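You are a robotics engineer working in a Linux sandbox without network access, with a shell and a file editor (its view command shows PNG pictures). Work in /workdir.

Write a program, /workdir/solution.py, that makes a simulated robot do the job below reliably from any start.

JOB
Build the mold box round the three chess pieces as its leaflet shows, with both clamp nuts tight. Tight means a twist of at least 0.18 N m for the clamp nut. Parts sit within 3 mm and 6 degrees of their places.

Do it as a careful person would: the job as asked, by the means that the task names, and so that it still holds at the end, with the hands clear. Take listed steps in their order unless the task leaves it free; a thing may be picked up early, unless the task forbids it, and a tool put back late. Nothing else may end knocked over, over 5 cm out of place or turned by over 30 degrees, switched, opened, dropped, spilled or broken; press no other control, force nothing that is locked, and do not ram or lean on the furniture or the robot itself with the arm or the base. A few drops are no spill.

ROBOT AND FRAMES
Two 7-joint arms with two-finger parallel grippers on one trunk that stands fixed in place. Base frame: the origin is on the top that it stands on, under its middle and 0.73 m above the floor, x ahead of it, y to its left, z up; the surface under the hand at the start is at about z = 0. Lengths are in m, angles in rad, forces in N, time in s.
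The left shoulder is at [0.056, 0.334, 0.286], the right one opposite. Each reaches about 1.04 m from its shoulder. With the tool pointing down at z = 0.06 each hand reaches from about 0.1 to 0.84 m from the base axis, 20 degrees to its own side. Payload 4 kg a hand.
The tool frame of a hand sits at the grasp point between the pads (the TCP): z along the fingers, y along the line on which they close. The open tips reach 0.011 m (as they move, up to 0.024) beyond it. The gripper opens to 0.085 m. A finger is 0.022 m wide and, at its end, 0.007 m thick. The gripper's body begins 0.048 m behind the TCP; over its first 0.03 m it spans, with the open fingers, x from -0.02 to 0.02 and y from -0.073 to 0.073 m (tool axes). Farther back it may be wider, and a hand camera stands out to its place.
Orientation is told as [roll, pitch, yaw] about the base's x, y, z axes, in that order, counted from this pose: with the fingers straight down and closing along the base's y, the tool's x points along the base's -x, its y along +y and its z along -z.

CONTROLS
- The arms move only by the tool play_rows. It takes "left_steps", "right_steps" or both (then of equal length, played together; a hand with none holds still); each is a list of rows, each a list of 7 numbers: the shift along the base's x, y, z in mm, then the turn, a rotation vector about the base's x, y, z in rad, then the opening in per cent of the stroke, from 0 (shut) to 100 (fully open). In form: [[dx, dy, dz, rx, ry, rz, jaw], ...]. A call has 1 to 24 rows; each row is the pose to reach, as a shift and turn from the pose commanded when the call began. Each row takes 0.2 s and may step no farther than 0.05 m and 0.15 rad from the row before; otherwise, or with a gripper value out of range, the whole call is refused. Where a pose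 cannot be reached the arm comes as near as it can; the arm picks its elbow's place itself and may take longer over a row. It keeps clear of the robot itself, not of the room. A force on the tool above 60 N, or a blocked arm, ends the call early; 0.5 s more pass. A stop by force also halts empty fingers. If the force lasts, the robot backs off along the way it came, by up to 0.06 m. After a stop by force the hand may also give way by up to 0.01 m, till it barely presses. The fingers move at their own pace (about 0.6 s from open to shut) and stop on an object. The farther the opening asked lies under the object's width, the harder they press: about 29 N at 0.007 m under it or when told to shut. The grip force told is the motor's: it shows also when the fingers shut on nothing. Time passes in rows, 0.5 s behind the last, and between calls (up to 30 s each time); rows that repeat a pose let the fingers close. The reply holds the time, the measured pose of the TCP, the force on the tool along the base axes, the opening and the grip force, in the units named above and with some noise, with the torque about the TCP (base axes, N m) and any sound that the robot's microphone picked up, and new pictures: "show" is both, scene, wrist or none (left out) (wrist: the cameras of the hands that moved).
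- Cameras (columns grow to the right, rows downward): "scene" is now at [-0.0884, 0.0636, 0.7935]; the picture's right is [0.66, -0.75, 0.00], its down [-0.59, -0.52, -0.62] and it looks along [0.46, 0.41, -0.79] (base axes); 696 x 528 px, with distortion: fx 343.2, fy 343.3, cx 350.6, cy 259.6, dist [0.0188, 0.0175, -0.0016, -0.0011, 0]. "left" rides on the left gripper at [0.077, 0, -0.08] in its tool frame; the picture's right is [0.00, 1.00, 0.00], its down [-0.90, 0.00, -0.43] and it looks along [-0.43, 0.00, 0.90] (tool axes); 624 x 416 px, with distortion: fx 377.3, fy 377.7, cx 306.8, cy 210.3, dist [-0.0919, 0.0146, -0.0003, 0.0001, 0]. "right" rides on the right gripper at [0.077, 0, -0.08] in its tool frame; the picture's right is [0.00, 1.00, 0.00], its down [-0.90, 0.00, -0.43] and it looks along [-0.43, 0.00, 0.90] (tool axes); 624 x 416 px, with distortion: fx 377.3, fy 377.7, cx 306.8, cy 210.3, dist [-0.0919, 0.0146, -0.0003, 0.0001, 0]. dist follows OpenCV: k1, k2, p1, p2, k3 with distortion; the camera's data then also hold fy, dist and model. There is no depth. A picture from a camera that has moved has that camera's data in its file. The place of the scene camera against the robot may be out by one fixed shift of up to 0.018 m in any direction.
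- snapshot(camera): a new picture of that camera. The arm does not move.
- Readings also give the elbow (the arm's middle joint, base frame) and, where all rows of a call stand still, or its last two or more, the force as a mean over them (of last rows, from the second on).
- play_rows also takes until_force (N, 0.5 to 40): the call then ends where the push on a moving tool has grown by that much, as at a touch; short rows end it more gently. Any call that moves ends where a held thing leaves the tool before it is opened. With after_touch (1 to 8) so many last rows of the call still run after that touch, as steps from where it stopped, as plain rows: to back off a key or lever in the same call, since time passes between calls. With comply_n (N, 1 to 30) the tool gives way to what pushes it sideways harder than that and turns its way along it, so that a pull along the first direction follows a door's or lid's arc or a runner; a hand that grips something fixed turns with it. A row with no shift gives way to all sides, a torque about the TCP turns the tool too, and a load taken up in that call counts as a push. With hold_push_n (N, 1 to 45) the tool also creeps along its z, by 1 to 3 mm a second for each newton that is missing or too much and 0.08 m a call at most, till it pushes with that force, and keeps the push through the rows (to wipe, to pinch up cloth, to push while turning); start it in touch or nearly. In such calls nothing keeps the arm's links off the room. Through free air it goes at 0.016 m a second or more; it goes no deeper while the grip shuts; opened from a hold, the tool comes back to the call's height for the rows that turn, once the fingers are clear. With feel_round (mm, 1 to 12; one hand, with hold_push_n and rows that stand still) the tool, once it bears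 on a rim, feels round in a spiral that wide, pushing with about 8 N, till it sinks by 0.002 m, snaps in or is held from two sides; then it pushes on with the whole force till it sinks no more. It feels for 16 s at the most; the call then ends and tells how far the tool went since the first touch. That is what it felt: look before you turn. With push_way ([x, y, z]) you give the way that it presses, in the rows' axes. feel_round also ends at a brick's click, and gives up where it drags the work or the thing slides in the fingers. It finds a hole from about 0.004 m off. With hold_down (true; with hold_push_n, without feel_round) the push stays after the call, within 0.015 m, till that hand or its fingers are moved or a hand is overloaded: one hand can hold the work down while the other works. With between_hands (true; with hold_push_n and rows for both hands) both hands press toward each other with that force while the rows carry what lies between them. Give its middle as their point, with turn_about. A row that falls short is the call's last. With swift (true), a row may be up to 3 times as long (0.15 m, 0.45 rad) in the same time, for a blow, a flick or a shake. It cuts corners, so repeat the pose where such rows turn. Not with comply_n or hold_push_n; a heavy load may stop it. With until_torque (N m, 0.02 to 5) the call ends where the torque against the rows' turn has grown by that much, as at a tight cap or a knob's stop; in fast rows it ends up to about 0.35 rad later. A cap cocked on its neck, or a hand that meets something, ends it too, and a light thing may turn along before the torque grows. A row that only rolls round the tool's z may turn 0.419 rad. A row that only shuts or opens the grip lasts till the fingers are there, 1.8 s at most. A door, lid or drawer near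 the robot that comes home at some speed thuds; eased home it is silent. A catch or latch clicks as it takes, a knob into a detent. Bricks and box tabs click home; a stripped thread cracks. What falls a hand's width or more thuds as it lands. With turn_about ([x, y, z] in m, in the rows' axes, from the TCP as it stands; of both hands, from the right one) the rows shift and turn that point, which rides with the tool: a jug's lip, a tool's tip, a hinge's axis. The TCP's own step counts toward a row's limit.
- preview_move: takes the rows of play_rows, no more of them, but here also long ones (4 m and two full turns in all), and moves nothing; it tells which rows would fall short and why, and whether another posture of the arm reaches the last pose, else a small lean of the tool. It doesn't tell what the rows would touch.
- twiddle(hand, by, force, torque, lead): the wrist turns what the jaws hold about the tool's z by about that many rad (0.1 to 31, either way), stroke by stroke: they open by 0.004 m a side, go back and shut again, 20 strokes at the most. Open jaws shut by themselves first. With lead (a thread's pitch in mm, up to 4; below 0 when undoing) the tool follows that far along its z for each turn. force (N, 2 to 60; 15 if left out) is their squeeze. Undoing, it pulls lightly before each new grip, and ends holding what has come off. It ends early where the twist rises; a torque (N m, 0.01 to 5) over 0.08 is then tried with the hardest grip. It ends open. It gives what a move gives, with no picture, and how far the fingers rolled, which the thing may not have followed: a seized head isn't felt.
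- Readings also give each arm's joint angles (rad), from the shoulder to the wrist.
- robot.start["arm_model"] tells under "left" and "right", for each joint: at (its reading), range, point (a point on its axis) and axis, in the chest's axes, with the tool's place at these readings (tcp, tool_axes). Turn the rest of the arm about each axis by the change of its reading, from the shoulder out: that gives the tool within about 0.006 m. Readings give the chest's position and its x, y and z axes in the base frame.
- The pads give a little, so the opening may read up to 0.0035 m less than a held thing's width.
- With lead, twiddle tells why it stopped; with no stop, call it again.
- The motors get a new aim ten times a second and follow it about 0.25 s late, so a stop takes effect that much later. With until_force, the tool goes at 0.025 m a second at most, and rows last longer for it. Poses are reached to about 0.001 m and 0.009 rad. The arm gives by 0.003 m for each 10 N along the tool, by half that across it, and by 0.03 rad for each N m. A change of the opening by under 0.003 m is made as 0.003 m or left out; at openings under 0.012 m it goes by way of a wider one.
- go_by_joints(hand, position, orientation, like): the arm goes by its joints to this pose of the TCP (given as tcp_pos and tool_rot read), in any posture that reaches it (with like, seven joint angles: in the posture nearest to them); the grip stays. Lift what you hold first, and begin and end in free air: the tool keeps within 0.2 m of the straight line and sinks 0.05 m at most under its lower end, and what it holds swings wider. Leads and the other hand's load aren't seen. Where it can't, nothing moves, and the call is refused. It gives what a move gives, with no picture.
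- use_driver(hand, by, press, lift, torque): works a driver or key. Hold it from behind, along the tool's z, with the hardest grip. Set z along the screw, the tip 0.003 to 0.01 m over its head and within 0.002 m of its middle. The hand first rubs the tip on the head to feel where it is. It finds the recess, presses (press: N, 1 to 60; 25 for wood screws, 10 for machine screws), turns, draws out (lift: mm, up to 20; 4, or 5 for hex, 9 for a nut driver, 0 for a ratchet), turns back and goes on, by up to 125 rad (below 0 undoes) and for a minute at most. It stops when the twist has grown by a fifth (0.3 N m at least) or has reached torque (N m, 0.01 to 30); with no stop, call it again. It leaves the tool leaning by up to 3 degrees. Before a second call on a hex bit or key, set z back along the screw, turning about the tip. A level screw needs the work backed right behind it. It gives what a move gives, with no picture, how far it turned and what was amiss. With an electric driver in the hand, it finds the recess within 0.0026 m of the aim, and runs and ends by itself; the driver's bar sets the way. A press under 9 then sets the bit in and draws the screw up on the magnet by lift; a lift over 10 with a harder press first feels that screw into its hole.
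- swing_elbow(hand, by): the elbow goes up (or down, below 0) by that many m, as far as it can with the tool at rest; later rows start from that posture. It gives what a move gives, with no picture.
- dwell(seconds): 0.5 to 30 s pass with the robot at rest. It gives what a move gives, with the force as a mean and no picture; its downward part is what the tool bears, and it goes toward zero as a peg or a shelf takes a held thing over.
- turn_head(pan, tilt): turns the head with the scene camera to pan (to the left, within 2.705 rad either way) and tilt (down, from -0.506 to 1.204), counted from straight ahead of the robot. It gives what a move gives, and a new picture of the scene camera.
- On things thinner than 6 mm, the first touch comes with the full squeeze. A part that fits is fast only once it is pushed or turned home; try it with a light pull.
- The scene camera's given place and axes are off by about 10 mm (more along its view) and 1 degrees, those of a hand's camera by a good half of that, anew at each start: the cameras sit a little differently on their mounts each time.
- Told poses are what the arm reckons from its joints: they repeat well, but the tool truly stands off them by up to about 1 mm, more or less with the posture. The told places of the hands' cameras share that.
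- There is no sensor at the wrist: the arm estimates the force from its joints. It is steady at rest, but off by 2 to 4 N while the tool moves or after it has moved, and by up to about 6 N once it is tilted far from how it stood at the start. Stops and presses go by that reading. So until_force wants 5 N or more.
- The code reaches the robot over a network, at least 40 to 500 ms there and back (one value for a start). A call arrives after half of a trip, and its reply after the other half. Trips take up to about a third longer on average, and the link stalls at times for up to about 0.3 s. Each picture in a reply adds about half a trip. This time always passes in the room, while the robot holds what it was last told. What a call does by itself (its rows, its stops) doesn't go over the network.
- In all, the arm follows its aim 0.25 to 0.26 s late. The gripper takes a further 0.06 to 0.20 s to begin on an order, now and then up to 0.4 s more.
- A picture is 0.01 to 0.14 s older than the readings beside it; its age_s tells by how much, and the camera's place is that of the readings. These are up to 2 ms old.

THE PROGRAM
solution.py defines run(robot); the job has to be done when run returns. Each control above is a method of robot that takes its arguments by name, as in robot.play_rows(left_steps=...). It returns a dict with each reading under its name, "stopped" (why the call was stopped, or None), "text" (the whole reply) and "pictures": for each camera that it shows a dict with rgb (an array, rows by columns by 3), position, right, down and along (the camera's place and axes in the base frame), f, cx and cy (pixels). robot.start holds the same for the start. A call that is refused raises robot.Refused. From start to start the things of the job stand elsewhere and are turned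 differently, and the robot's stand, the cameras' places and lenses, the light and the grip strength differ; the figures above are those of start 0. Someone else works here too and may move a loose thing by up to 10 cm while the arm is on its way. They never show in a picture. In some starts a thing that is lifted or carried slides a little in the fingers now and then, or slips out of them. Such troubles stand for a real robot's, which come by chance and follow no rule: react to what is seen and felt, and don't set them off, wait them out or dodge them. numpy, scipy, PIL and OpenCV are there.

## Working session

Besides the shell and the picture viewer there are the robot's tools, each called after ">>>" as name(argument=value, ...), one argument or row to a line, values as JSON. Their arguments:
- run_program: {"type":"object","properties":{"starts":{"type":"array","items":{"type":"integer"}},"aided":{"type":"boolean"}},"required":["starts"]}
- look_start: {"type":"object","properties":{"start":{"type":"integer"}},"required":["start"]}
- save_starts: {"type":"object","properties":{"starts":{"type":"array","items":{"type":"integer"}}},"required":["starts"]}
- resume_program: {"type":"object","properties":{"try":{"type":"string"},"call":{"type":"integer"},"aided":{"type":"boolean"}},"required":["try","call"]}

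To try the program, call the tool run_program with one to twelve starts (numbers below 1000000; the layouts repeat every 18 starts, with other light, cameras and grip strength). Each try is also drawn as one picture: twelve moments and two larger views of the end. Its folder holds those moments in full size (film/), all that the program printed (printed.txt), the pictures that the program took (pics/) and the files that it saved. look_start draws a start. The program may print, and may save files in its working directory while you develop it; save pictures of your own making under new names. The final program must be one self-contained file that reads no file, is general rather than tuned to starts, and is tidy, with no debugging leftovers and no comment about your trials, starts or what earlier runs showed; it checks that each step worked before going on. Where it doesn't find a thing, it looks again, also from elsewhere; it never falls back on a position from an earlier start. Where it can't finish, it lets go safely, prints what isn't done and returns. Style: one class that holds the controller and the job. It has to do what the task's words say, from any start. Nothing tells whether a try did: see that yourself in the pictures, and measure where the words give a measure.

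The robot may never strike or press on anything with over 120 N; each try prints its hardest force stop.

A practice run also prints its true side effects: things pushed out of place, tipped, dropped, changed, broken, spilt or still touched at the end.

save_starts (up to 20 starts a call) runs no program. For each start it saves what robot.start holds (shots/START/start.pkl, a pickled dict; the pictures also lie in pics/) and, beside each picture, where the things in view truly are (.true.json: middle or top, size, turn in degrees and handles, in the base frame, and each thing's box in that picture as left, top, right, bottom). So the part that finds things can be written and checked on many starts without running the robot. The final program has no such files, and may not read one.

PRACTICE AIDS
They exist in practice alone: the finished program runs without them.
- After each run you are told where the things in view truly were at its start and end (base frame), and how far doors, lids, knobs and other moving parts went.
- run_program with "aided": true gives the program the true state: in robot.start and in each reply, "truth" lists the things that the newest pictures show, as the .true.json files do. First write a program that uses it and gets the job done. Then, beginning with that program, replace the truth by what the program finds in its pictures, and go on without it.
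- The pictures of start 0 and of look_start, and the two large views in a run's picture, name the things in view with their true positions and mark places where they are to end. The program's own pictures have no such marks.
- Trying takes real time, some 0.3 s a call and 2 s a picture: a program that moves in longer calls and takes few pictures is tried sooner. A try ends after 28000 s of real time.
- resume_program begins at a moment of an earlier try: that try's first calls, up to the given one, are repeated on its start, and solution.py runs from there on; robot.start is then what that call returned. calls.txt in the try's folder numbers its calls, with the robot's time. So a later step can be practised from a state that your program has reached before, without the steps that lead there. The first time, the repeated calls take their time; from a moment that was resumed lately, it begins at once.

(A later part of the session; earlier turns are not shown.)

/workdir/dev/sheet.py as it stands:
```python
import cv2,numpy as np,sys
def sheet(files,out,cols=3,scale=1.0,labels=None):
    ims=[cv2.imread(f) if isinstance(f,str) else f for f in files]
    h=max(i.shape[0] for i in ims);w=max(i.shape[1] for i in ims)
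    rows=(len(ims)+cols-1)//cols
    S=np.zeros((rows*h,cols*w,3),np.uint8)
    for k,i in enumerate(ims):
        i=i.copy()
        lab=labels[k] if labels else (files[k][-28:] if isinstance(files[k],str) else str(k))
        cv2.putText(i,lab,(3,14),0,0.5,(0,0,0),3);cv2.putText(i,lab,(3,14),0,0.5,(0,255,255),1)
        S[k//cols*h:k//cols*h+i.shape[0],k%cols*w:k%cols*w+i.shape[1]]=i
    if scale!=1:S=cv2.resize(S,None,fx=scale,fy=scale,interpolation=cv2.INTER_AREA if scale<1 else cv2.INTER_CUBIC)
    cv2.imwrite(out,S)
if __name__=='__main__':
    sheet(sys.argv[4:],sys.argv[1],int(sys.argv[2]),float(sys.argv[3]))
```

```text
                                                                                                                                                                                                                                                                                                                                                                                                                                                                                                                                                                                                                                                                                                                                                                                                                                                                                                                                                                                                                                                                                                                                                                                                                                                                                                                                                                                                                                                                                                                                                                                                                                                                                                                                                                                                                                  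                                                                                                                                                                                                                                                                                                                                                                                                                                                                                                                                                                                                                                                                                                                                                              end

start 80: the program ran to its end; ended at 514 s after 195 calls; force stops 0; side effects: none; picture: runs/029_start80/film.png
truly, at the start (base frame, m): mold base middle [0.388, 0.059, 0.049], turned -70.0 degrees; resin rook middle [0.256, -0.231, 0.025], turned -46.0 degrees; resin bishop middle [0.456, -0.114, 0.028], turned 176.0 degrees; resin pawn middle [0.322, -0.232, 0.022], turned -4.0 degrees; corner post middle [0.298, -0.166, 0.035], turned 30.0 degrees; corner post middle [0.204, -0.192, 0.035], turned 178.0 degrees; corner post middle [0.448, -0.183, 0.035], turned -169.0 degrees; corner post middle [0.394, -0.224, 0.035], turned -18.0 degrees; long wall middle [0.375, 0.325, 0.035], turned 0.0 degrees; long wall middle [0.375, 0.245, 0.035], turned 0.0 degrees; short wall middle [0.375, 0.285, 0.035], turned 0.0 degrees; short wall middle [0.375, 0.205, 0.035], turned 0.0 degrees; top frame middle [0.225, 0.011, 0.016], turned -92.0 degrees; clamp nut middle [0.255, 0.287, 0.007], turned 94.0 degrees; clamp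 nut middle [0.111, 0.079, 0.007], turned -131.0 degrees; leaflet middle [0.599, 0.051, 0.133], turned -88.0 degrees
truly, at the end (base frame, m): mold base middle [0.388, 0.059, 0.049], turned -70.0 degrees; resin rook middle [0.375, 0.095, 0.036], turned -10.0 degrees; resin bishop middle [0.294, -0.015, 0.012], turned -134.0 degrees; resin pawn middle [0.322, -0.232, 0.022], turned -4.0 degrees; corner post middle [0.298, -0.166, 0.035], turned 30.0 degrees; corner post middle [0.204, -0.192, 0.035], turned 178.0 degrees; corner post middle [0.448, -0.183, 0.035], turned -169.0 degrees; corner post middle [0.394, -0.224, 0.035], turned -18.0 degrees; long wall middle [0.375, 0.325, 0.035], turned 0.0 degrees; long wall middle [0.375, 0.245, 0.035], turned 0.0 degrees; short wall middle [0.375, 0.285, 0.035], turned 0.0 degrees; short wall middle [0.375, 0.205, 0.035], turned 0.0 degrees; top frame middle [0.225, 0.011, 0.016], turned -92.0 degrees; clamp nut middle [0.255, 0.287, 0.007], turned 94.0 degrees; clamp nut middle [0.111, 0.079, 0.007], turned -131.0 degrees; small thumb nut middle [0.278, -0.63, 0.084], turned -90.0 degrees
                                                                                                                                                                                                                                                                                                                                                                                                                                                                                                                                                                                                                                                                                                                                                                                                                                                                                                                                                                                                                                                                                                                                                                                                                                                                                      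                                                                                                                                                                                                                                                                                                                                                                                                                                                                                                                                                                                                                                                                                                                                                                                                                                                                                                                                                                                                                                                                                                                                                                                                                                                                                                          end

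start 81: the program ran to its end; ended at 1434 s after 469 calls; force stops 0; side effects: none; picture: runs/029_start81/film.png
truly, at the start (base frame, m): mold base middle [0.358, 0.035, 0.049], turned -84.0 degrees; resin rook middle [0.461, -0.304, 0.025], turned 4.0 degrees; resin bishop middle [0.393, -0.304, 0.028], turned -145.0 degrees; resin pawn middle [0.144, -0.258, 0.022], turned -151.0 degrees; corner post middle [0.456, 0.0, 0.035], turned -162.0 degrees; corner post middle [0.455, -0.114, 0.035], turned 26.0 degrees; corner post middle [0.099, -0.005, 0.035], turned -63.0 degrees; corner post middle [0.278, -0.186, 0.035], turned -22.0 degrees; long wall middle [0.375, 0.325, 0.035], turned 0.0 degrees; long wall middle [0.375, 0.245, 0.035], turned 0.0 degrees; short wall middle [0.375, 0.285, 0.035], turned 0.0 degrees; short wall middle [0.375, 0.205, 0.035], turned 0.0 degrees; top frame middle [0.23, 0.03, 0.016], turned -90.0 degrees; clamp nut middle [0.326, 0.378, 0.007], turned 133.0 degrees; clamp nut middle [0.236, 0.178, 0.007], turned 16.0 degrees; leaflet middle [0.596, 0.028, 0.133], turned -92.0 degrees
truly, at the end (base frame, m): mold base middle [0.358, 0.036, 0.049], turned -84.0 degrees; resin rook middle [0.354, 0.075, 0.036], turned 104.0 degrees; resin bishop middle [0.358, 0.034, 0.039], turned -124.0 degrees; resin pawn middle [0.362, -0.002, 0.033], turned -115.0 degrees; corner post middle [0.401, -0.028, 0.043], turned 95.0 degrees; corner post middle [0.387, 0.108, 0.043], turned -174.0 degrees; corner post middle [0.315, 0.1, 0.043], turned -84.0 degrees; corner post middle [0.329, -0.035, 0.043], turned 6.0 degrees; long wall middle [0.323, 0.032, 0.047], turned -84.0 degrees; long wall middle [0.394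, 0.041, 0.047], turned -84.0 degrees; short wall middle [0.351, 0.104, 0.047], turned 6.0 degrees; short wall middle [0.365, -0.031, 0.047], turned 6.0 degrees; top frame middle [0.358, 0.036, 0.082], turned -84.0 degrees; clamp nut middle [0.368, -0.065, 0.093], turned 103.0 degrees; clamp nut middle [0.347, 0.137, 0.093], turned -39.0 degrees; small thumb nut middle [0.279, -0.63, 0.084], turned -90.0 degrees
                                                                                                                                                                                                                                                                                                                                                                                                                                                                                                                                                                                                                                                                                                                                                                                                                                                                                                                                                                                                                                                                                                                                                                                                                                                                                                                                                                                                                                                                                                                                                                                                                                                                                                                                                                                                                                                                                                                                                                                                                                                                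                                                                                                                                                                                                                                                                                                                                                                                                                                                                                                                                end

start 82: the program ran to its end; ended at 1265 s after 418 calls; force stops 0; side effects: none; picture: runs/029_start82/film.png
truly, at the start (base frame, m): mold base middle [0.408, 0.05, 0.049], turned -92.0 degrees; resin rook middle [0.309, -0.201, 0.025], turned 29.0 degrees; resin bishop middle [0.387, -0.153, 0.028], turned -168.0 degrees; resin pawn middle [0.144, -0.204, 0.022], turned 149.0 degrees; corner post middle [0.24, -0.288, 0.035], turned 50.0 degrees; corner post middle [0.465, -0.171, 0.035], turned 170.0 degrees; corner post middle [0.113, -0.13, 0.035], turned 167.0 degrees; corner post middle [0.109, -0.05, 0.035], turned -135.0 degrees; long wall middle [0.375, 0.325, 0.035], turned 0.0 degrees; long wall middle [0.375, 0.245, 0.035], turned 0.0 degrees; short wall middle [0.375, 0.285, 0.035], turned 0.0 degrees; short wall middle [0.375, 0.205, 0.035], turned 0.0 degrees; top frame middle [0.259, 0.011, 0.016], turned -87.0 degrees; clamp nut middle [0.133, 0.196, 0.007], turned 38.0 degrees; clamp nut middle [0.129, 0.112, 0.007], turned -2.0 degrees; leaflet middle [0.591, -0.038, 0.133], turned -89.0 degrees
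truly, at the end (base frame, m): mold base middle [0.411, 0.051, 0.049], turned -93.0 degrees; resin rook middle [0.413, 0.09, 0.036], turned 26.0 degrees; resin bishop middle [0.411, 0.049, 0.039], turned 144.0 degrees; resin pawn middle [0.409, 0.012, 0.033], turned -109.0 degrees; corner post middle [0.378, 0.12, 0.043], turned -92.0 degrees; corner post middle [0.372, -0.015, 0.043], turned -3.0 degrees; corner post middle [0.444, -0.019, 0.043], turned 87.0 degrees; corner post middle [0.45, 0.117, 0.043], turned 178.0 degrees; long wall middle [0.376, 0.052, 0.047], turned -93.0 degrees; long wall middle [0.447, 0.048, 0.047], turned -93.0 degrees; short wall middle [0.414, 0.118, 0.047], turned -3.0 degrees; top frame middle [0.411, 0.051, 0.082], turned -93.0 degrees; clamp nut middle [0.416, 0.153, 0.093], turned 2.0 degrees; clamp nut middle [0.406, -0.051, 0.093], turned 17.0 degrees; small thumb nut middle [0.278, -0.63, 0.084], turned -90.0 degrees; black wheel middle [0.278, -0.63, 0.059], turned -90.0 degrees
                                                                                                                                                                                                                                                                                                                                                                                                                                                                                                                                                                                                                                                                                                                                                                                                                                                                                                                                                                                                                                                                                                                                                                                                                                                                                                                                                                                                              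                                                                                                                                                                                                                                                                                                                                                                                                                                                                                                                                                                                                                                                                                                                                                                                                                                                                                                                                                                                                                                                                                                                                                                                  end

start 83: the program ran to its end; ended at 1284 s after 438 calls; force stops 0; side effects: none; picture: runs/029_start83/film.png
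truly, at the start (base frame, m): mold base middle [0.355, 0.031, 0.049], turned -91.0 degrees; resin rook middle [0.217, -0.143, 0.025], turned -64.0 degrees; resin bishop middle [0.322, -0.183, 0.028], turned 112.0 degrees; resin pawn middle [0.322, -0.285, 0.022], turned -135.0 degrees; corner post middle [0.437, -0.111, 0.035], turned -97.0 degrees; corner post middle [0.446, -0.181, 0.035], turned -89.0 degrees; corner post middle [0.063, -0.14, 0.035], turned -164.0 degrees; corner post middle [0.136, -0.15, 0.035], turned 46.0 degrees; long wall middle [0.375, 0.325, 0.035], turned 0.0 degrees; long wall middle [0.375, 0.245, 0.035], turned 0.0 degrees; short wall middle [0.375, 0.285, 0.035], turned 0.0 degrees; short wall middle [0.375, 0.205, 0.035], turned 0.0 degrees; top frame middle [0.23, 0.03, 0.016], turned -90.0 degrees; clamp nut middle [0.08, 0.076, 0.007], turned 145.0 degrees; clamp nut middle [0.46, -0.006, 0.007], turned -59.0 degrees; leaflet middle [0.596, -0.013, 0.133], turned -92.0 degrees
truly, at the end (base frame, m): mold base middle [0.354, 0.03, 0.049], turned -90.0 degrees; resin rook middle [0.354, 0.069, 0.036], turned -34.0 degrees; resin bishop middle [0.354, 0.028, 0.039], turned 157.0 degrees; resin pawn middle [0.354, -0.009, 0.033], turned -166.0 degrees; corner post middle [0.39, 0.098, 0.043], turned 180.0 degrees; corner post middle [0.318, 0.099, 0.043], turned -90.0 degrees; corner post middle [0.317, -0.038, 0.043], turned 0.0 degrees; corner post middle [0.389, -0.038, 0.043], turned 90.0 degrees; long wall middle [0.318, 0.03, 0.047], turned -91.0 degrees; long wall middle [0.39, 0.031, 0.047], turned -90.0 degrees; short wall middle [0.354, 0.098, 0.047], turned 0.0 degrees; short wall middle [0.353, -0.038, 0.047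], turned 0.0 degrees; top frame middle [0.354, 0.03, 0.082], turned -90.0 degrees; clamp nut middle [0.354, 0.132, 0.093], turned 56.0 degrees; clamp nut middle [0.353, -0.072, 0.093], turned -120.0 degrees; small thumb nut middle [0.278, -0.63, 0.084], turned -90.0 degrees
                                                                                                                                                                                                                                                                                                                                                                                                                                                                                                                                                                                                                                                                                                                                                                                                                                                                                                                                                                                                                                                                                                                                                                                                                                                                                                                                                                                                                                                                                                                                                                                                                                                                                                                                                                                                                                                                                                                                                                                                                                                                                                                                                                                                            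                                                                                                                                                                                                                                                                                                                                                                                    end

start 84: the program ran to its end; ended at 1449 s after 419 calls; force stops 0; side effects: none; picture: runs/029_start84/film.png
truly, at the start (base frame, m): mold base middle [0.367, 0.045, 0.049], turned -94.0 degrees; resin rook middle [0.358, -0.168, 0.025], turned 84.0 degrees; resin bishop middle [0.255, -0.125, 0.028], turned -83.0 degrees; resin pawn middle [0.588, -0.251, 0.022], turned 90.0 degrees; corner post middle [0.534, -0.232, 0.035], turned 28.0 degrees; corner post middle [0.208, -0.185, 0.035], turned 40.0 degrees; corner post middle [0.461, -0.191, 0.035], turned -155.0 degrees; corner post middle [0.145, -0.01, 0.035], turned 150.0 degrees; long wall middle [0.375, 0.325, 0.035], turned 0.0 degrees; long wall middle [0.375, 0.245, 0.035], turned 0.0 degrees; short wall middle [0.375, 0.285, 0.035], turned 0.0 degrees; short wall middle [0.375, 0.205, 0.035], turned 0.0 degrees; top frame middle [0.23, 0.03, 0.016], turned -90.0 degrees; clamp nut middle [0.396, -0.11, 0.007], turned 71.0 degrees; clamp nut middle [0.118, 0.078, 0.007], turned 115.0 degrees; leaflet middle [0.592, 0.039, 0.133], turned -90.0 degrees
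truly, at the end (base frame, m): mold base middle [0.369, 0.045, 0.049], turned -94.0 degrees; resin rook middle [0.372, 0.084, 0.036], turned 93.0 degrees; resin bishop middle [0.369, 0.043, 0.039], turned -116.0 degrees; resin pawn middle [0.366, 0.006, 0.033], turned -140.0 degrees; corner post middle [0.338, 0.115, 0.043], turned -94.0 degrees; corner post middle [0.328, -0.021, 0.043], turned -4.0 degrees; corner post middle [0.4, -0.026, 0.043], turned 85.0 degrees; corner post middle [0.41, 0.11, 0.043], turned 176.0 degrees; long wall middle [0.405, 0.041, 0.047], turned -95.0 degrees; long wall middle [0.333, 0.047, 0.047], turned -94.0 degrees; short wall middle [0.374, 0.112, 0.047], turned -5.0 degrees; top frame middle [0.369, 0.045, 0.082], turned -95.0 degrees; clamp nut middle [0.361, -0.057, 0.093], turned 24.0 degrees; clamp nut middle [0.377, 0.146, 0.093], turned 82.0 degrees; small thumb nut middle [0.278, -0.63, 0.084], turned -90.0 degrees; black wheel middle [0.278, -0.63, 0.059], turned -90.0 degrees
                                                                                                                                                                                                                                                                                                                                                                                                                                                                                                                                                                                                                                                                                                                                                                                                                                                                                                                                                                                                                                                                                                                                                                                                                                                                                                                                                                                                             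                                                                                                                                                                                                                                                                                                                                                                                                                                                                                                                                                                                                                                                                                                                                                                                                                                                                                                                                                                                                                                                                                                                                                                                   end

start 85: the program ran to its end; ended at 974 s after 396 calls; force stops 0; side effects: none; picture: runs/029_start85/film.png
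truly, at the start (base frame, m): mold base middle [0.317, 0.357, 0.049], turned -83.0 degrees; resin rook middle [0.279, 0.147, 0.025], turned 0.0 degrees; resin bishop middle [0.216, 0.122, 0.028], turned -22.0 degrees; resin pawn middle [0.227, 0.062, 0.022], turned -154.0 degrees; corner post middle [0.127, 0.131, 0.035], turned -110.0 degrees; corner post middle [0.342, 0.16, 0.035], turned -158.0 degrees; corner post middle [0.045, 0.243, 0.035], turned -178.0 degrees; long wall middle [0.325, 0.675, 0.035], turned 0.0 degrees; long wall middle [0.325, 0.595, 0.035], turned 0.0 degrees; short wall middle [0.325, 0.635, 0.035], turned 0.0 degrees; short wall middle [0.325, 0.555, 0.035], turned 0.0 degrees; top frame middle [0.18, 0.38, 0.016], turned -90.0 degrees; clamp nut middle [0.183, 0.57, 0.007], turned 106.0 degrees; leaflet middle [0.537, 0.323, 0.133], turned -93.0 degrees; small thumb nut middle [0.271, -0.252, 0.084], turned -90.0 degrees; black wheel middle [0.272, -0.252, 0.059], turned -90.0 degrees
truly, at the end (base frame, m): mold base middle [0.314, 0.357, 0.049], turned -82.0 degrees; resin rook middle [0.31, 0.396, 0.036], turned -21.0 degrees; resin bishop middle [0.315, 0.355, 0.039], turned -47.0 degrees; resin pawn middle [0.32, 0.319, 0.033], turned 124.0 degrees; corner post middle [0.341, 0.43, 0.043], turned -173.0 degrees; corner post middle [0.282, 0.268, 0.043], turned 8.0 degrees; corner post middle [0.361, 0.28, 0.042], turned 95.0 degrees; corner post middle [0.231, 0.416, 0.03], turned 0.0 degrees; long wall middle [0.351, 0.363, 0.047], turned -83.0 degrees; long wall middle [0.271, 0.357, 0.031], turned -83.0 degrees; short wall middle [0.325, 0.276, 0.043], turned 7.0 degrees; short wall middle [0.306, 0.427, 0.047], turned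 4.0 degrees; top frame middle [0.18, 0.38, 0.016], turned -90.0 degrees; clamp nut middle [0.183, 0.57, 0.007], turned 106.0 degrees; clamp nut middle [0.174, 0.707, 0.007], turned 125.0 degrees; brown flat box left front ear middle [0.12, -0.738, 0.002], turned to -0.0 degrees (shut 90.0, open 0.0)
truly, parts that move: brown flat box left front ear turns from 90 (shut) to 0 (open) degrees: -0 at the start, -0 to -0 on the way, -0 at the end
                                                                                                                                                                                                                                                                                                                                                                                                                                                                                                                                                                                                                                                                                                                                                                                                                                                                                                                                                                                                                                                                                                                                                                                                                                                                                                                                                                                                                                                                                                                                                                                                                                                                                                                                                                                                                                                                                                                                                                                                                              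                                                                                                                                                                                                                                                                                                                                                                                                                                                                                                                                                                  end

start 87: the program ran to its end; ended at 510 s after 182 calls; force stops 0; side effects: none; picture: runs/029_start87/film.png
truly, at the start (base frame, m): mold base middle [0.43, -0.07, 0.049], turned -180.0 degrees; resin rook middle [0.296, 0.16, 0.025], turned -38.0 degrees; resin bishop middle [0.155, -0.286, 0.028], turned -101.0 degrees; resin pawn middle [0.234, 0.012, 0.022], turned -138.0 degrees; corner post middle [0.531, 0.175, 0.035], turned -96.0 degrees; corner post middle [0.137, -0.025, 0.035], turned 81.0 degrees; corner post middle [0.214, 0.071, 0.035], turned 89.0 degrees; corner post middle [0.218, -0.135, 0.035], turned 86.0 degrees; long wall middle [0.725, -0.075, 0.035], turned -90.0 degrees; long wall middle [0.645, -0.075, 0.035], turned -90.0 degrees; short wall middle [0.685, -0.075, 0.035], turned -90.0 degrees; short wall middle [0.605, -0.075, 0.035], turned -90.0 degrees; top frame middle [0.447, 0.07, 0.016], turned -179.0 degrees; clamp nut middle [0.632, 0.201, 0.007], turned -87.0 degrees; clamp nut middle [0.487, -0.16, 0.007], turned -112.0 degrees; leaflet middle [0.424, -0.295, 0.133], turned 179.0 degrees
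truly, at the end (base frame, m): mold base middle [0.431, -0.067, 0.049], turned -179.0 degrees; resin rook middle [0.47, -0.067, 0.036], turned -51.0 degrees; resin bishop middle [0.193, -0.345, 0.028], turned -130.0 degrees; resin pawn middle [0.234, 0.012, 0.022], turned -138.0 degrees; corner post middle [0.531, 0.175, 0.035], turned -96.0 degrees; corner post middle [0.137, -0.025, 0.035], turned 81.0 degrees; corner post middle [0.214, 0.071, 0.035], turned 89.0 degrees; corner post middle [0.218, -0.135, 0.035], turned 86.0 degrees; long wall middle [0.725, -0.075, 0.035], turned -90.0 degrees; long wall middle [0.645, -0.075, 0.035], turned -90.0 degrees; short wall middle [0.685, -0.075, 0.035], turned -90.0 degrees; short wall middle [0.605, -0.075, 0.035], turned -90.0 degrees; top frame middle [0.447, 0.07, 0.016], turned -179.0 degrees; clamp nut middle [0.632, 0.201, 0.007], turned -87.0 degrees; clamp nut middle [0.487, -0.16, 0.007], turned -112.0 degrees
                                                                                                                                                                                                                                                                                                                                                                                                                                                                                                                                                                                                                                                                                                                                                                                                                                                                                                                                                                                                                                                                                                                                                                                                                                                                                                                                                                                                                                                                    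                                                                                                                                                                                                                                                                                                                                                                                                                                                                                                                                                                                                                                                                                                                                                                                                                                                                                                                                                                                                                                                                                                                            end
```

```bash
cd /workdir; for s in 72 73 75 76 78 80 81 82 83 84 85 87; do echo "== $s"; grep -E "TROUBLE|Not done|built and|SOUND|TIGHTEN|is not in its|DROPPED|drops planned" runs/029_start$s/printed.txt | cut -c1-150; done
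```

```text
== 72
[  1 t2 c0 w2] drops planned 3
[113 t328 c42 w315] DROPPED pawn 4
[113 t328 c42 w315] TROUBLE RuntimeError('the pawn slipped out of the fingers')
[137 t381 c50 w366] DROPPED pawn 6
[137 t381 c50 w366] TROUBLE RuntimeError('the pawn slipped out of the fingers')
[255 t663 c81 w655] DROPPED post 6
[255 t663 c81 w655] TROUBLE RuntimeError('the post slipped out of the fingers')
[515 t1644 c137 w2109] TIGHTEN -0.102 True
[542 t1717 c139 w2235] TIGHTEN 0.102 True
[552 t1754 c141 w2296] TIGHTEN -0.102 True
The mold box is built and clamped.
== 73
[  1 t2 c0 w2] drops planned 3
[377 t928 c137 w990] DROPPED frame 4
[377 t928 c137 w990] TROUBLE RuntimeError('the frame slipped out of the fingers')
[509 t1599 c175 w2086] TIGHTEN -0.102 True
[536 t1673 c177 w2216] TIGHTEN 0.102 True
[546 t1708 c179 w2271] TIGHTEN -0.102 True
The mold box is built and clamped.
== 75
[  1 t2 c0 w2] drops planned 0
[ 89 t273 c25 w302] TROUBLE RuntimeError('the rook did not go into its place')
[423 t1366 c137 w1857] TIGHTEN -0.102 True
[433 t1424 c140 w1994] TIGHTEN 0.102 True
[443 t1460 c142 w2057] TIGHTEN -0.102 True
The mold box is built and clamped.
== 76
[  1 t2 c0 w1] drops planned 3
[143 t349 c40 w345] DROPPED pawn 4
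[143 t349 c40 w345] TROUBLE RuntimeError('the pawn slipped out of the fingers')
[184 t435 c48 w426]    SOUND None f: [3.84, -5.236] | chest position: [0.0, 0.0001, 0.2858] | chest axes: [[1.0, 0.0, 0.0], [0.0, 1.0, 0.0], [0.0, 0.0
[185 t439 c48 w427] DROPPED pawn 9
[185 t439 c48 w427] TROUBLE RuntimeError('the pawn slipped out of the fingers')
[267 t606 c64 w605] DROPPED post 4
[267 t606 c64 w605] TROUBLE RuntimeError('the post slipped out of the fingers')
[532 t1488 c118 w1944] TIGHTEN -0.102 True
[559 t1558 c120 w2088] TIGHTEN 0.102 True
[568 t1592 c122 w2144] TIGHTEN -0.102 True
The mold box is built and clamped.
== 78
[  1 t2 c0 w2] drops planned 0
[374 t1200 c91 w1759] TIGHTEN -0.102 True
[383 t1240 c94 w1847] TIGHTEN 0.102 True
[393 t1277 c97 w1917] TIGHTEN -0.102 True
The mold box is built and clamped.
== 80
[  1 t2 c0 w1] drops planned 3
[ 81 t226 c22 w215] TROUBLE RuntimeError('the bishop is not where it was')
[102 t274 c26 w257] TROUBLE RuntimeError('the bishop slipped out of the fingers')
[146 t383 c41 w365] DROPPED bishop 4
[146 t383 c41 w365] TROUBLE RuntimeError('the bishop slipped out of the fingers')
[159 t410 c47 w401] TROUBLE RuntimeError('there is no way to take the bishop')
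[170 t438 c54 w430] TROUBLE RuntimeError('there is no way to take the bishop')
[182 t468 c61 w463] TROUBLE RuntimeError('there is no way to take the bishop')
[193 t496 c67 w492] TROUBLE RuntimeError('there is no way to take the bishop')
Not done: a bishop is not in place; a pawn is not in place; a post is not in place; a post is not in place; a post is not in place; a post is not in p
== 81
[  1 t2 c0 w2] drops planned 3
[ 62 t169 c17 w157] DROPPED rook 4
[ 62 t169 c17 w157] TROUBLE RuntimeError('the rook slipped out of the fingers')
[ 84 t219 c27 w212] TROUBLE RuntimeError('the rook slipped out of the fingers')
[219 t512 c59 w533] DROPPED post 4
[219 t512 c59 w533] TROUBLE RuntimeError('the post slipped out of the fingers')
[259 t606 c77 w640] DROPPED short wall 4
[259 t606 c77 w640] TROUBLE RuntimeError('the short wall slipped out of the fingers')
[446 t1339 c122 w1797] TIGHTEN -0.102 True
[456 t1386 c125 w1891] TIGHTEN 0.102 True
[465 t1422 c128 w1960] TIGHTEN -0.102 True
The mold box is built and clamped.
== 82
[  1 t2 c0 w1] drops planned 3
[ 62 t164 c22 w168] DROPPED rook 4
[ 62 t164 c22 w168] TROUBLE RuntimeError('the rook slipped out of the fingers')
[209 t455 c49 w505]    SOUND None 91, -4.014] | chest position: [0.0002, -0.0001, 0.2859] | chest axes: [[1.0, 0.0, 0.0], [0.0, 1.0, 0.0], [0.0, 0.0, 
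[210 t460 c49 w506] DROPPED short wall 9
[210 t460 c49 w506] TROUBLE RuntimeError('the short wall slipped out of the fingers')
[395 t1177 c92 w1694] TIGHTEN -0.102 True
[404 t1216 c94 w1778] TIGHTEN 0.102 True
[413 t1250 c98 w1841] TIGHTEN -0.102 True
The mold box is built and clamped.
== 83
[  1 t2 c0 w1] drops planned 3
[232 t480 c48 w538] DROPPED long wall 4
[232 t480 c48 w538] TROUBLE RuntimeError('the long wall slipped out of the fingers')
[297 t610 c69 w692] DROPPED frame 6
[297 t610 c69 w692] TROUBLE RuntimeError('the frame slipped out of the fingers')
[399 t1176 c103 w1632] TIGHTEN -0.102 True
[425 t1237 c106 w1750] TIGHTEN 0.102 True
[434 t1271 c109 w1813] TIGHTEN -0.102 True
The mold box is built and clamped.
== 84
[  1 t2 c0 w2] drops planned 0
[ 78 t216 c25 w206] TROUBLE RuntimeError('the bishop is not where it was')
[380 t1307 c98 w1747] TIGHTEN -0.102 True
[389 t1360 c101 w1859] TIGHTEN 0.102 True
[415 t1434 c105 w1993] TIGHTEN -0.102 True
The mold box is built and clamped.
== 85
[  1 t2 c0 w1] drops planned 0
[185 t484 c77 w532]    SOUND None 0.0, 0.0, 1.0]] | head pan, tilt: [0.853, 1.0] | heard: thud | stopped in row 9 (right hand): the held thing left th
[185 t486 c77 w532] TROUBLE RuntimeError('the post slipped out of the fingers')
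[206 t534 c84 w582] TROUBLE RuntimeError('the post slipped out of the fingers')
[353 t852 c110 w964]    SOUND None [0.0, 0.0, 1.0]] | head pan, tilt: [0.853, 1.0] | heard: thud | stopped in row 5 (left hand): the held thing left t
[353 t853 c110 w964] TROUBLE RuntimeError('the long wall slipped out of the fingers')
[363 t876 c112 w983] TROUBLE RuntimeError('the mold base was not found')
[375 t918 c115 w1015] TROUBLE RuntimeError('the mold base was not found')
[384 t940 c117 w1031] TROUBLE RuntimeError('the mold base was not found')
[394 t964 c118 w1048] TROUBLE RuntimeError('the mold base was not found')
Not done: a long wall is not in place; a frame is not in place; a nut is not in place; a nut is not in place; the clamp nuts were not felt to be tight
== 87
[  1 t2 c0 w2] drops planned 3
[ 54 t139 c16 w136] TROUBLE RuntimeError('the rook is not where it was')
[111 t289 c29 w317]    SOUND None f: [3.491, -4.363] | chest position: [-0.0, 0.0, 0.2857] | chest axes: [[1.0, 0.0, 0.0], [0.0, 1.0, 0.0], [0.0, 0.0,
[112 t294 c29 w318] DROPPED bishop 9
[112 t294 c29 w318] TROUBLE RuntimeError('the bishop slipped out of the fingers')
[133 t341 c43 w384] TROUBLE RuntimeError('there is no way to take the bishop')
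[149 t394 c58 w442] TROUBLE RuntimeError('there is no way to take the bishop')
[165 t443 c72 w497] TROUBLE RuntimeError('there is no way to take the bishop')
[180 t492 c88 w553] TROUBLE RuntimeError('there is no way to take the bishop')
Not done: a bishop is not in place; a pawn is not in place; a post is not in place; a post is not in place; a post is not in place; a post is not in p
```

```bash
cd /workdir; grep -v "travel\|unwind" runs/029_start85/printed.txt | awk -F'[][]' '{split($2,a," "); if (a[1]>=318 && a[1]<=366) print}' | cut -c1-260
```

```text
[319 t779 c106 w840]   track base True [315.7 357.1   0. ] [  0.    0.  -82.8] err [ 0.7  0.1 -0.5] yaw -1 tilt 0
[319 t779 c107 w840]   grip [ 0.9  0.3 59.9] [-179.8   -0.3    0.2] 1.0 244 0.18 w 0.0048 err [ 0.5 -0.9 -0.6] yaw -0 tilt 0
[321 t781 c107 w843]   track base True [315.6 357.3   0. ] [  0.    0.  -82.8] err [ 0.6  0.3 -0.5] yaw -1 tilt 0
[321 t781 c107 w843]   grip [ 0.5  0.3 59.8] [-179.8   -0.2    0.1] 0.99 247 0.15 w 0.0048 err [ 0.9 -0.5 -0.7] yaw -0 tilt 0
[323 t787 c107 w853] inserted long wall base [0.0, 0.4, 0.9]
[324 t788 c107 w854] delivered long wall base [351.4 361.8  16. ] [  0.    0.  -82.8]
[327 t793 c107 w858] pressed 0.1021 [-0.2, 0.1, 2.1]
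[329 t795 c107 w862]   track base True [315.6 357.2   0. ] [  0.    0.  -82.7] err [ 0.6  0.2 -0.5] yaw -1 tilt 0
[329 t795 c107 w862]   sits post [-0.068  0.036] None
[329 t795 c107 w862]   sits short wall [-0.068  0.   ] None
[329 t795 c107 w862] filled [('long wall', array([-1.3, 35.9, 47. ]), 0, [0.016, 0.078]), ('long wall', array([-234.7,   39.4,   35. ]), 0, [0.004, 0.066])]
[329 t795 c108 w863] plan long wall [0.325 0.595] 2.73 left lean 30/30 w5 -> base [0.28  0.353 0.016] tilt 0
[331 t800 c108 w866]   track rack True [326.1 614.9   0. ] [ 0.   0.  -0.4] 
[331 t800 c108 w867] measure long wall True [325.9 594.9   4. ] [ 0.   0.  -0.4] err [ 0.9 -0.1  0. ] yaw -0 tilt 0
[331 t800 c109 w867] approached long wall [0.326 0.595] 2.70 left lean 30/30 w5 -> base [0.28  0.353 0.016] tilt 0
[334 t806 c109 w872]   shows long wall True [0. 0. 0.] err [ 0.9 -0.1  0. ] yaw -0 tilt 0
[336 t810 c109 w874]   forget long wall [0.326 0.595 0.004]
[337 t812 c109 w877] picked long wall width 0.0048 grip [22.7  0.1 54.3] [180.   30.1  -0.2]
[340 t817 c109 w885]   track base False [315.6 357.2   0. ] [  0.    0.  -82.7] err [ 1.6  0.2 -0.5] yaw -1 tilt 0
[342 t821 c109 w889]   track base True [315.3 357.2   0. ] [  0.    0.  -82.6] err [ 1.3  0.2 -0.5] yaw -1 tilt 0
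[344 t824 c109 w894]   track base False [315.3 357.2   0. ] [  0.    0.  -82.6] err [ 1.3  0.2 -0.5] yaw -1 tilt 0
[344 t824 c109 w894]   grip [22.7  0.1 54.3] [180.   30.1  -0.2] 0.09 295 1.82 w 0.0048 err [-8.3 -3.9 23.3] yaw 5 tilt 19
[346 t826 c109 w897]   track base True [314.7 356.5   0. ] [  0.    0.  -82.8] err [ 0.7 -0.5 -0.5] yaw -1 tilt 0
[346 t826 c109 w897]   grip [22.7  0.1 54.3] [180.   30.1  -0.2] 0.1 248 1.8 w 0.0048 err [-6.7 -4.5 23.4] yaw 5 tilt 19
[348 t827 c109 w909]    stopped play_rows stopped in row 16 (left hand): the force on the tool changed by as much as was asked; the commanded pose now lies on the row's line, as far along as the tool got [0.2805, 0.345, 0.0993] [0.0, 1.0, 1.6] 0.0048
[349 t831 c109 w951]    feel went since the first touch: [-0.0005, -0.0024, 0.0011] | chest position: [-0.0, 0.0001, 0.2857] | chest axes: [[1.0, 0.0, 0.0001], [0.0, 1.0, 0.0001], [-0.0001, -0.0001, 1.0]] | head pan, tilt: [0.853, 1.0]
[350 t848 c109 w954]    stopped play_rows stopped in row 2 (left hand): the force on the tool changed by as much as was asked; the commanded pose now lies on the row's line, as far along as the tool got [0.2798, 0.342, 0.1006] [-0.9, 1.1, 1.6] 0.0036
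[352 t852 c110 w961]   track base False [314.7 356.5   0. ] [  0.    0.  -82.8] err [ 0.7 -0.5 -0.5] yaw -1 tilt 0
[353 t852 c110 w964]    SOUND None [0.0, 0.0, 1.0]] | head pan, tilt: [0.853, 1.0] | heard: thud | stopped in row 5 (left hand): the held thing left the tool; the commanded pose is now the measured one
[353 t852 c110 w964]    stopped play_rows stopped in row 5 (left hand): the held thing left the tool; the commanded pose is now the measured one [0.2927, 0.3595, 0.2013] [-0.1, -0.9, 1.5] 0.0
[353 t853 c110 w964] TROUBLE RuntimeError('the long wall slipped out of the fingers')
[356 t857 c110 w969]   track base False [314.7 356.5   0. ] [  0.    0.  -82.8] err [ 0.7 -0.5 -0.5] yaw -1 tilt 0
[356 t857 c110 w969] find_base left [261.2 556.   -3.9] [  3.2  -0.2 -65.9] 0.12 91 1.74
[356 t857 c110 w969]   track base False [314.7 356.5   0. ] [  0.    0.  -82.8] err [ 0.7 -0.5 -0.5] yaw -1 tilt 0
[360 t869 c111 w977]   track base False [314.7 356.5   0. ] [  0.    0.  -82.8] err [ 0.7 -0.5 -0.5] yaw -1 tilt 0
[360 t869 c111 w977] find_base left [316.2 359.3 -11.6] [ -0.8   3.  -82.1] 0.37 286 1.3
[360 t869 c111 w978]   track base False [314.7 356.5   0. ] [  0.    0.  -82.8] err [ 0.7 -0.5 -0.5] yaw -1 tilt 0
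[363 t876 c111 w983]   track base False [314.7 356.5   0. ] [  0.    0.  -82.8] err [ 0.7 -0.5 -0.5] yaw -1 tilt 0
[363 t876 c111 w983] find_base left [322.6 374.  -57. ] [  5.6   2.7 -82.6] 0.38 313 1.28
[363 t876 c112 w983]   track base False [314.7 356.5   0. ] [  0.    0.  -82.8] err [ 0.7 -0.5 -0.5] yaw -1 tilt 0
[363 t876 c112 w983] TROUBLE RuntimeError('the mold base was not found')
```

View /workdir/runs/029_start85/film.png

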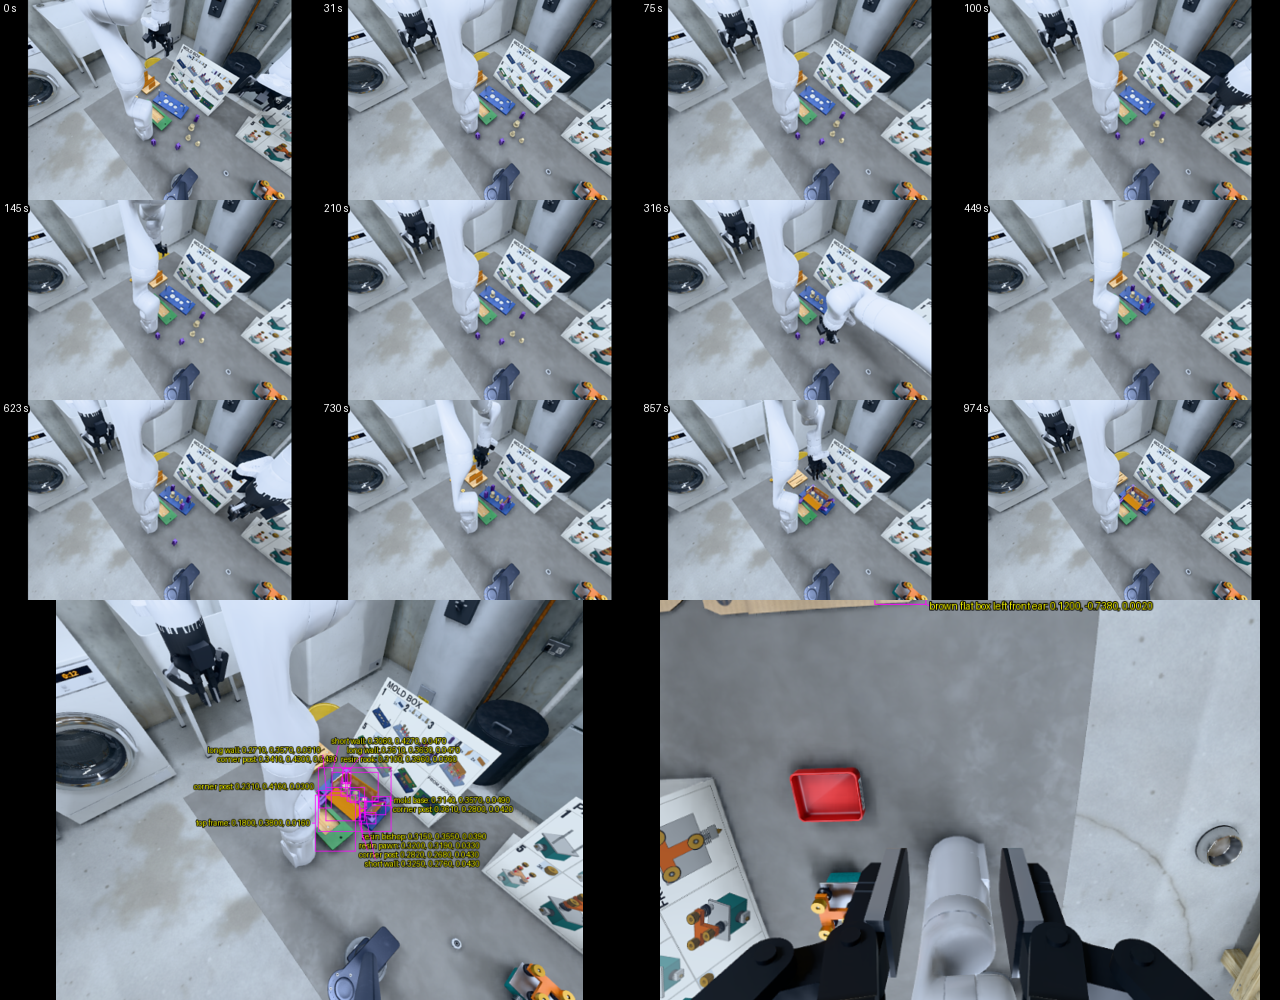

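```bash
cd /workdir/runs/029_start85; ls d33* d34* d35*; python3 ../../dev/sheet.py ../../v/a.jpg 2 0.8 d344_grip.jpg d346_grip.jpg $(ls pics/*left.png | awk -F/ '$2>="0"' | tail -14 | head -4); cat ../../dev/slides.py; sed -n '/^def face_of/,/^def /p' ../../src/*.py; sed -n '/^def grasps_of/,/^def leans_of/p' ../../src/*.py
```

```text
d331_measure.jpg
d344_grip.jpg
d346_grip.jpg
import re,sys,glob,numpy as np
for f in sorted(sum((glob.glob(f'/workdir/runs/{r}*/printed.txt') for r in sys.argv[1:]),[])):
    kind=None;out=[];n=0
    for l in open(f):
        m=re.search(r'picked (.*) width',l)
        if m: kind=m[1]; n+=1
        m=re.search(r'^\[ *(\d+).*  grip .*\] ([\d.]+) (\d+) ([\d.inf]+) w .* err \[(.*?)\] yaw (\S+) tilt (\S+)',l)
        if m:
            e=np.array(m[5].split(),float); tilt=float(m[7]); tilt=min(tilt,180-tilt)
            if np.abs(e).max()>2.2 or tilt>2: out.append(f'{m[1]} {kind} e{e} tilt{tilt:.0f} s{m[2]}')
    print(f.split('/')[-2],n,'; '.join(out)[:420])
def face_of(part):
    return KINDS[part.kind].mesh if part.astray else KINDS[part.kind].face


def middle_of(thing):
def grasps_of(name):
    """All ways to hold a kind: the tool's poses in its frame, the widths held, how poor each is, and the boxes."""
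    kind, found = KINDS[name], {}
    for hold, roll, flip in product(kind.holds, np.radians(np.arange(0, 360, 10)), (0, np.pi)):
        rotation, boxes = hold.across @ tool_rotation(0, roll) @ turn((0, 0, flip)), gripper_boxes(hold.width)
        for depth, side in hold.bites:
            pose = pose_of(hold.point - rotation @ (side, 0, tip_reach(hold.width) - depth), rotation)
            if box_gap(pose, boxes, kind.cloud) > -0.0012 and lowest(pose, boxes) > kind.floor:
                poor = hold.poor + (0.75 - 80 * depth if side else 0)
                for spun in kind.spins @ pose:
                    found[(spun.round(4) + 0.0).tobytes()] = (spun, hold.width, poor, *boxes)
    poses, widths, poor, middles, halves = map(np.array, zip(*found.values()))
    return SimpleNamespace(poses=poses, widths=widths, poor=poor, middles=middles, halves=halves)


def leans_of(grasps, pose, floor, most_lean, most_cant):ls: cannot access 'd35*': No such file or directory
```

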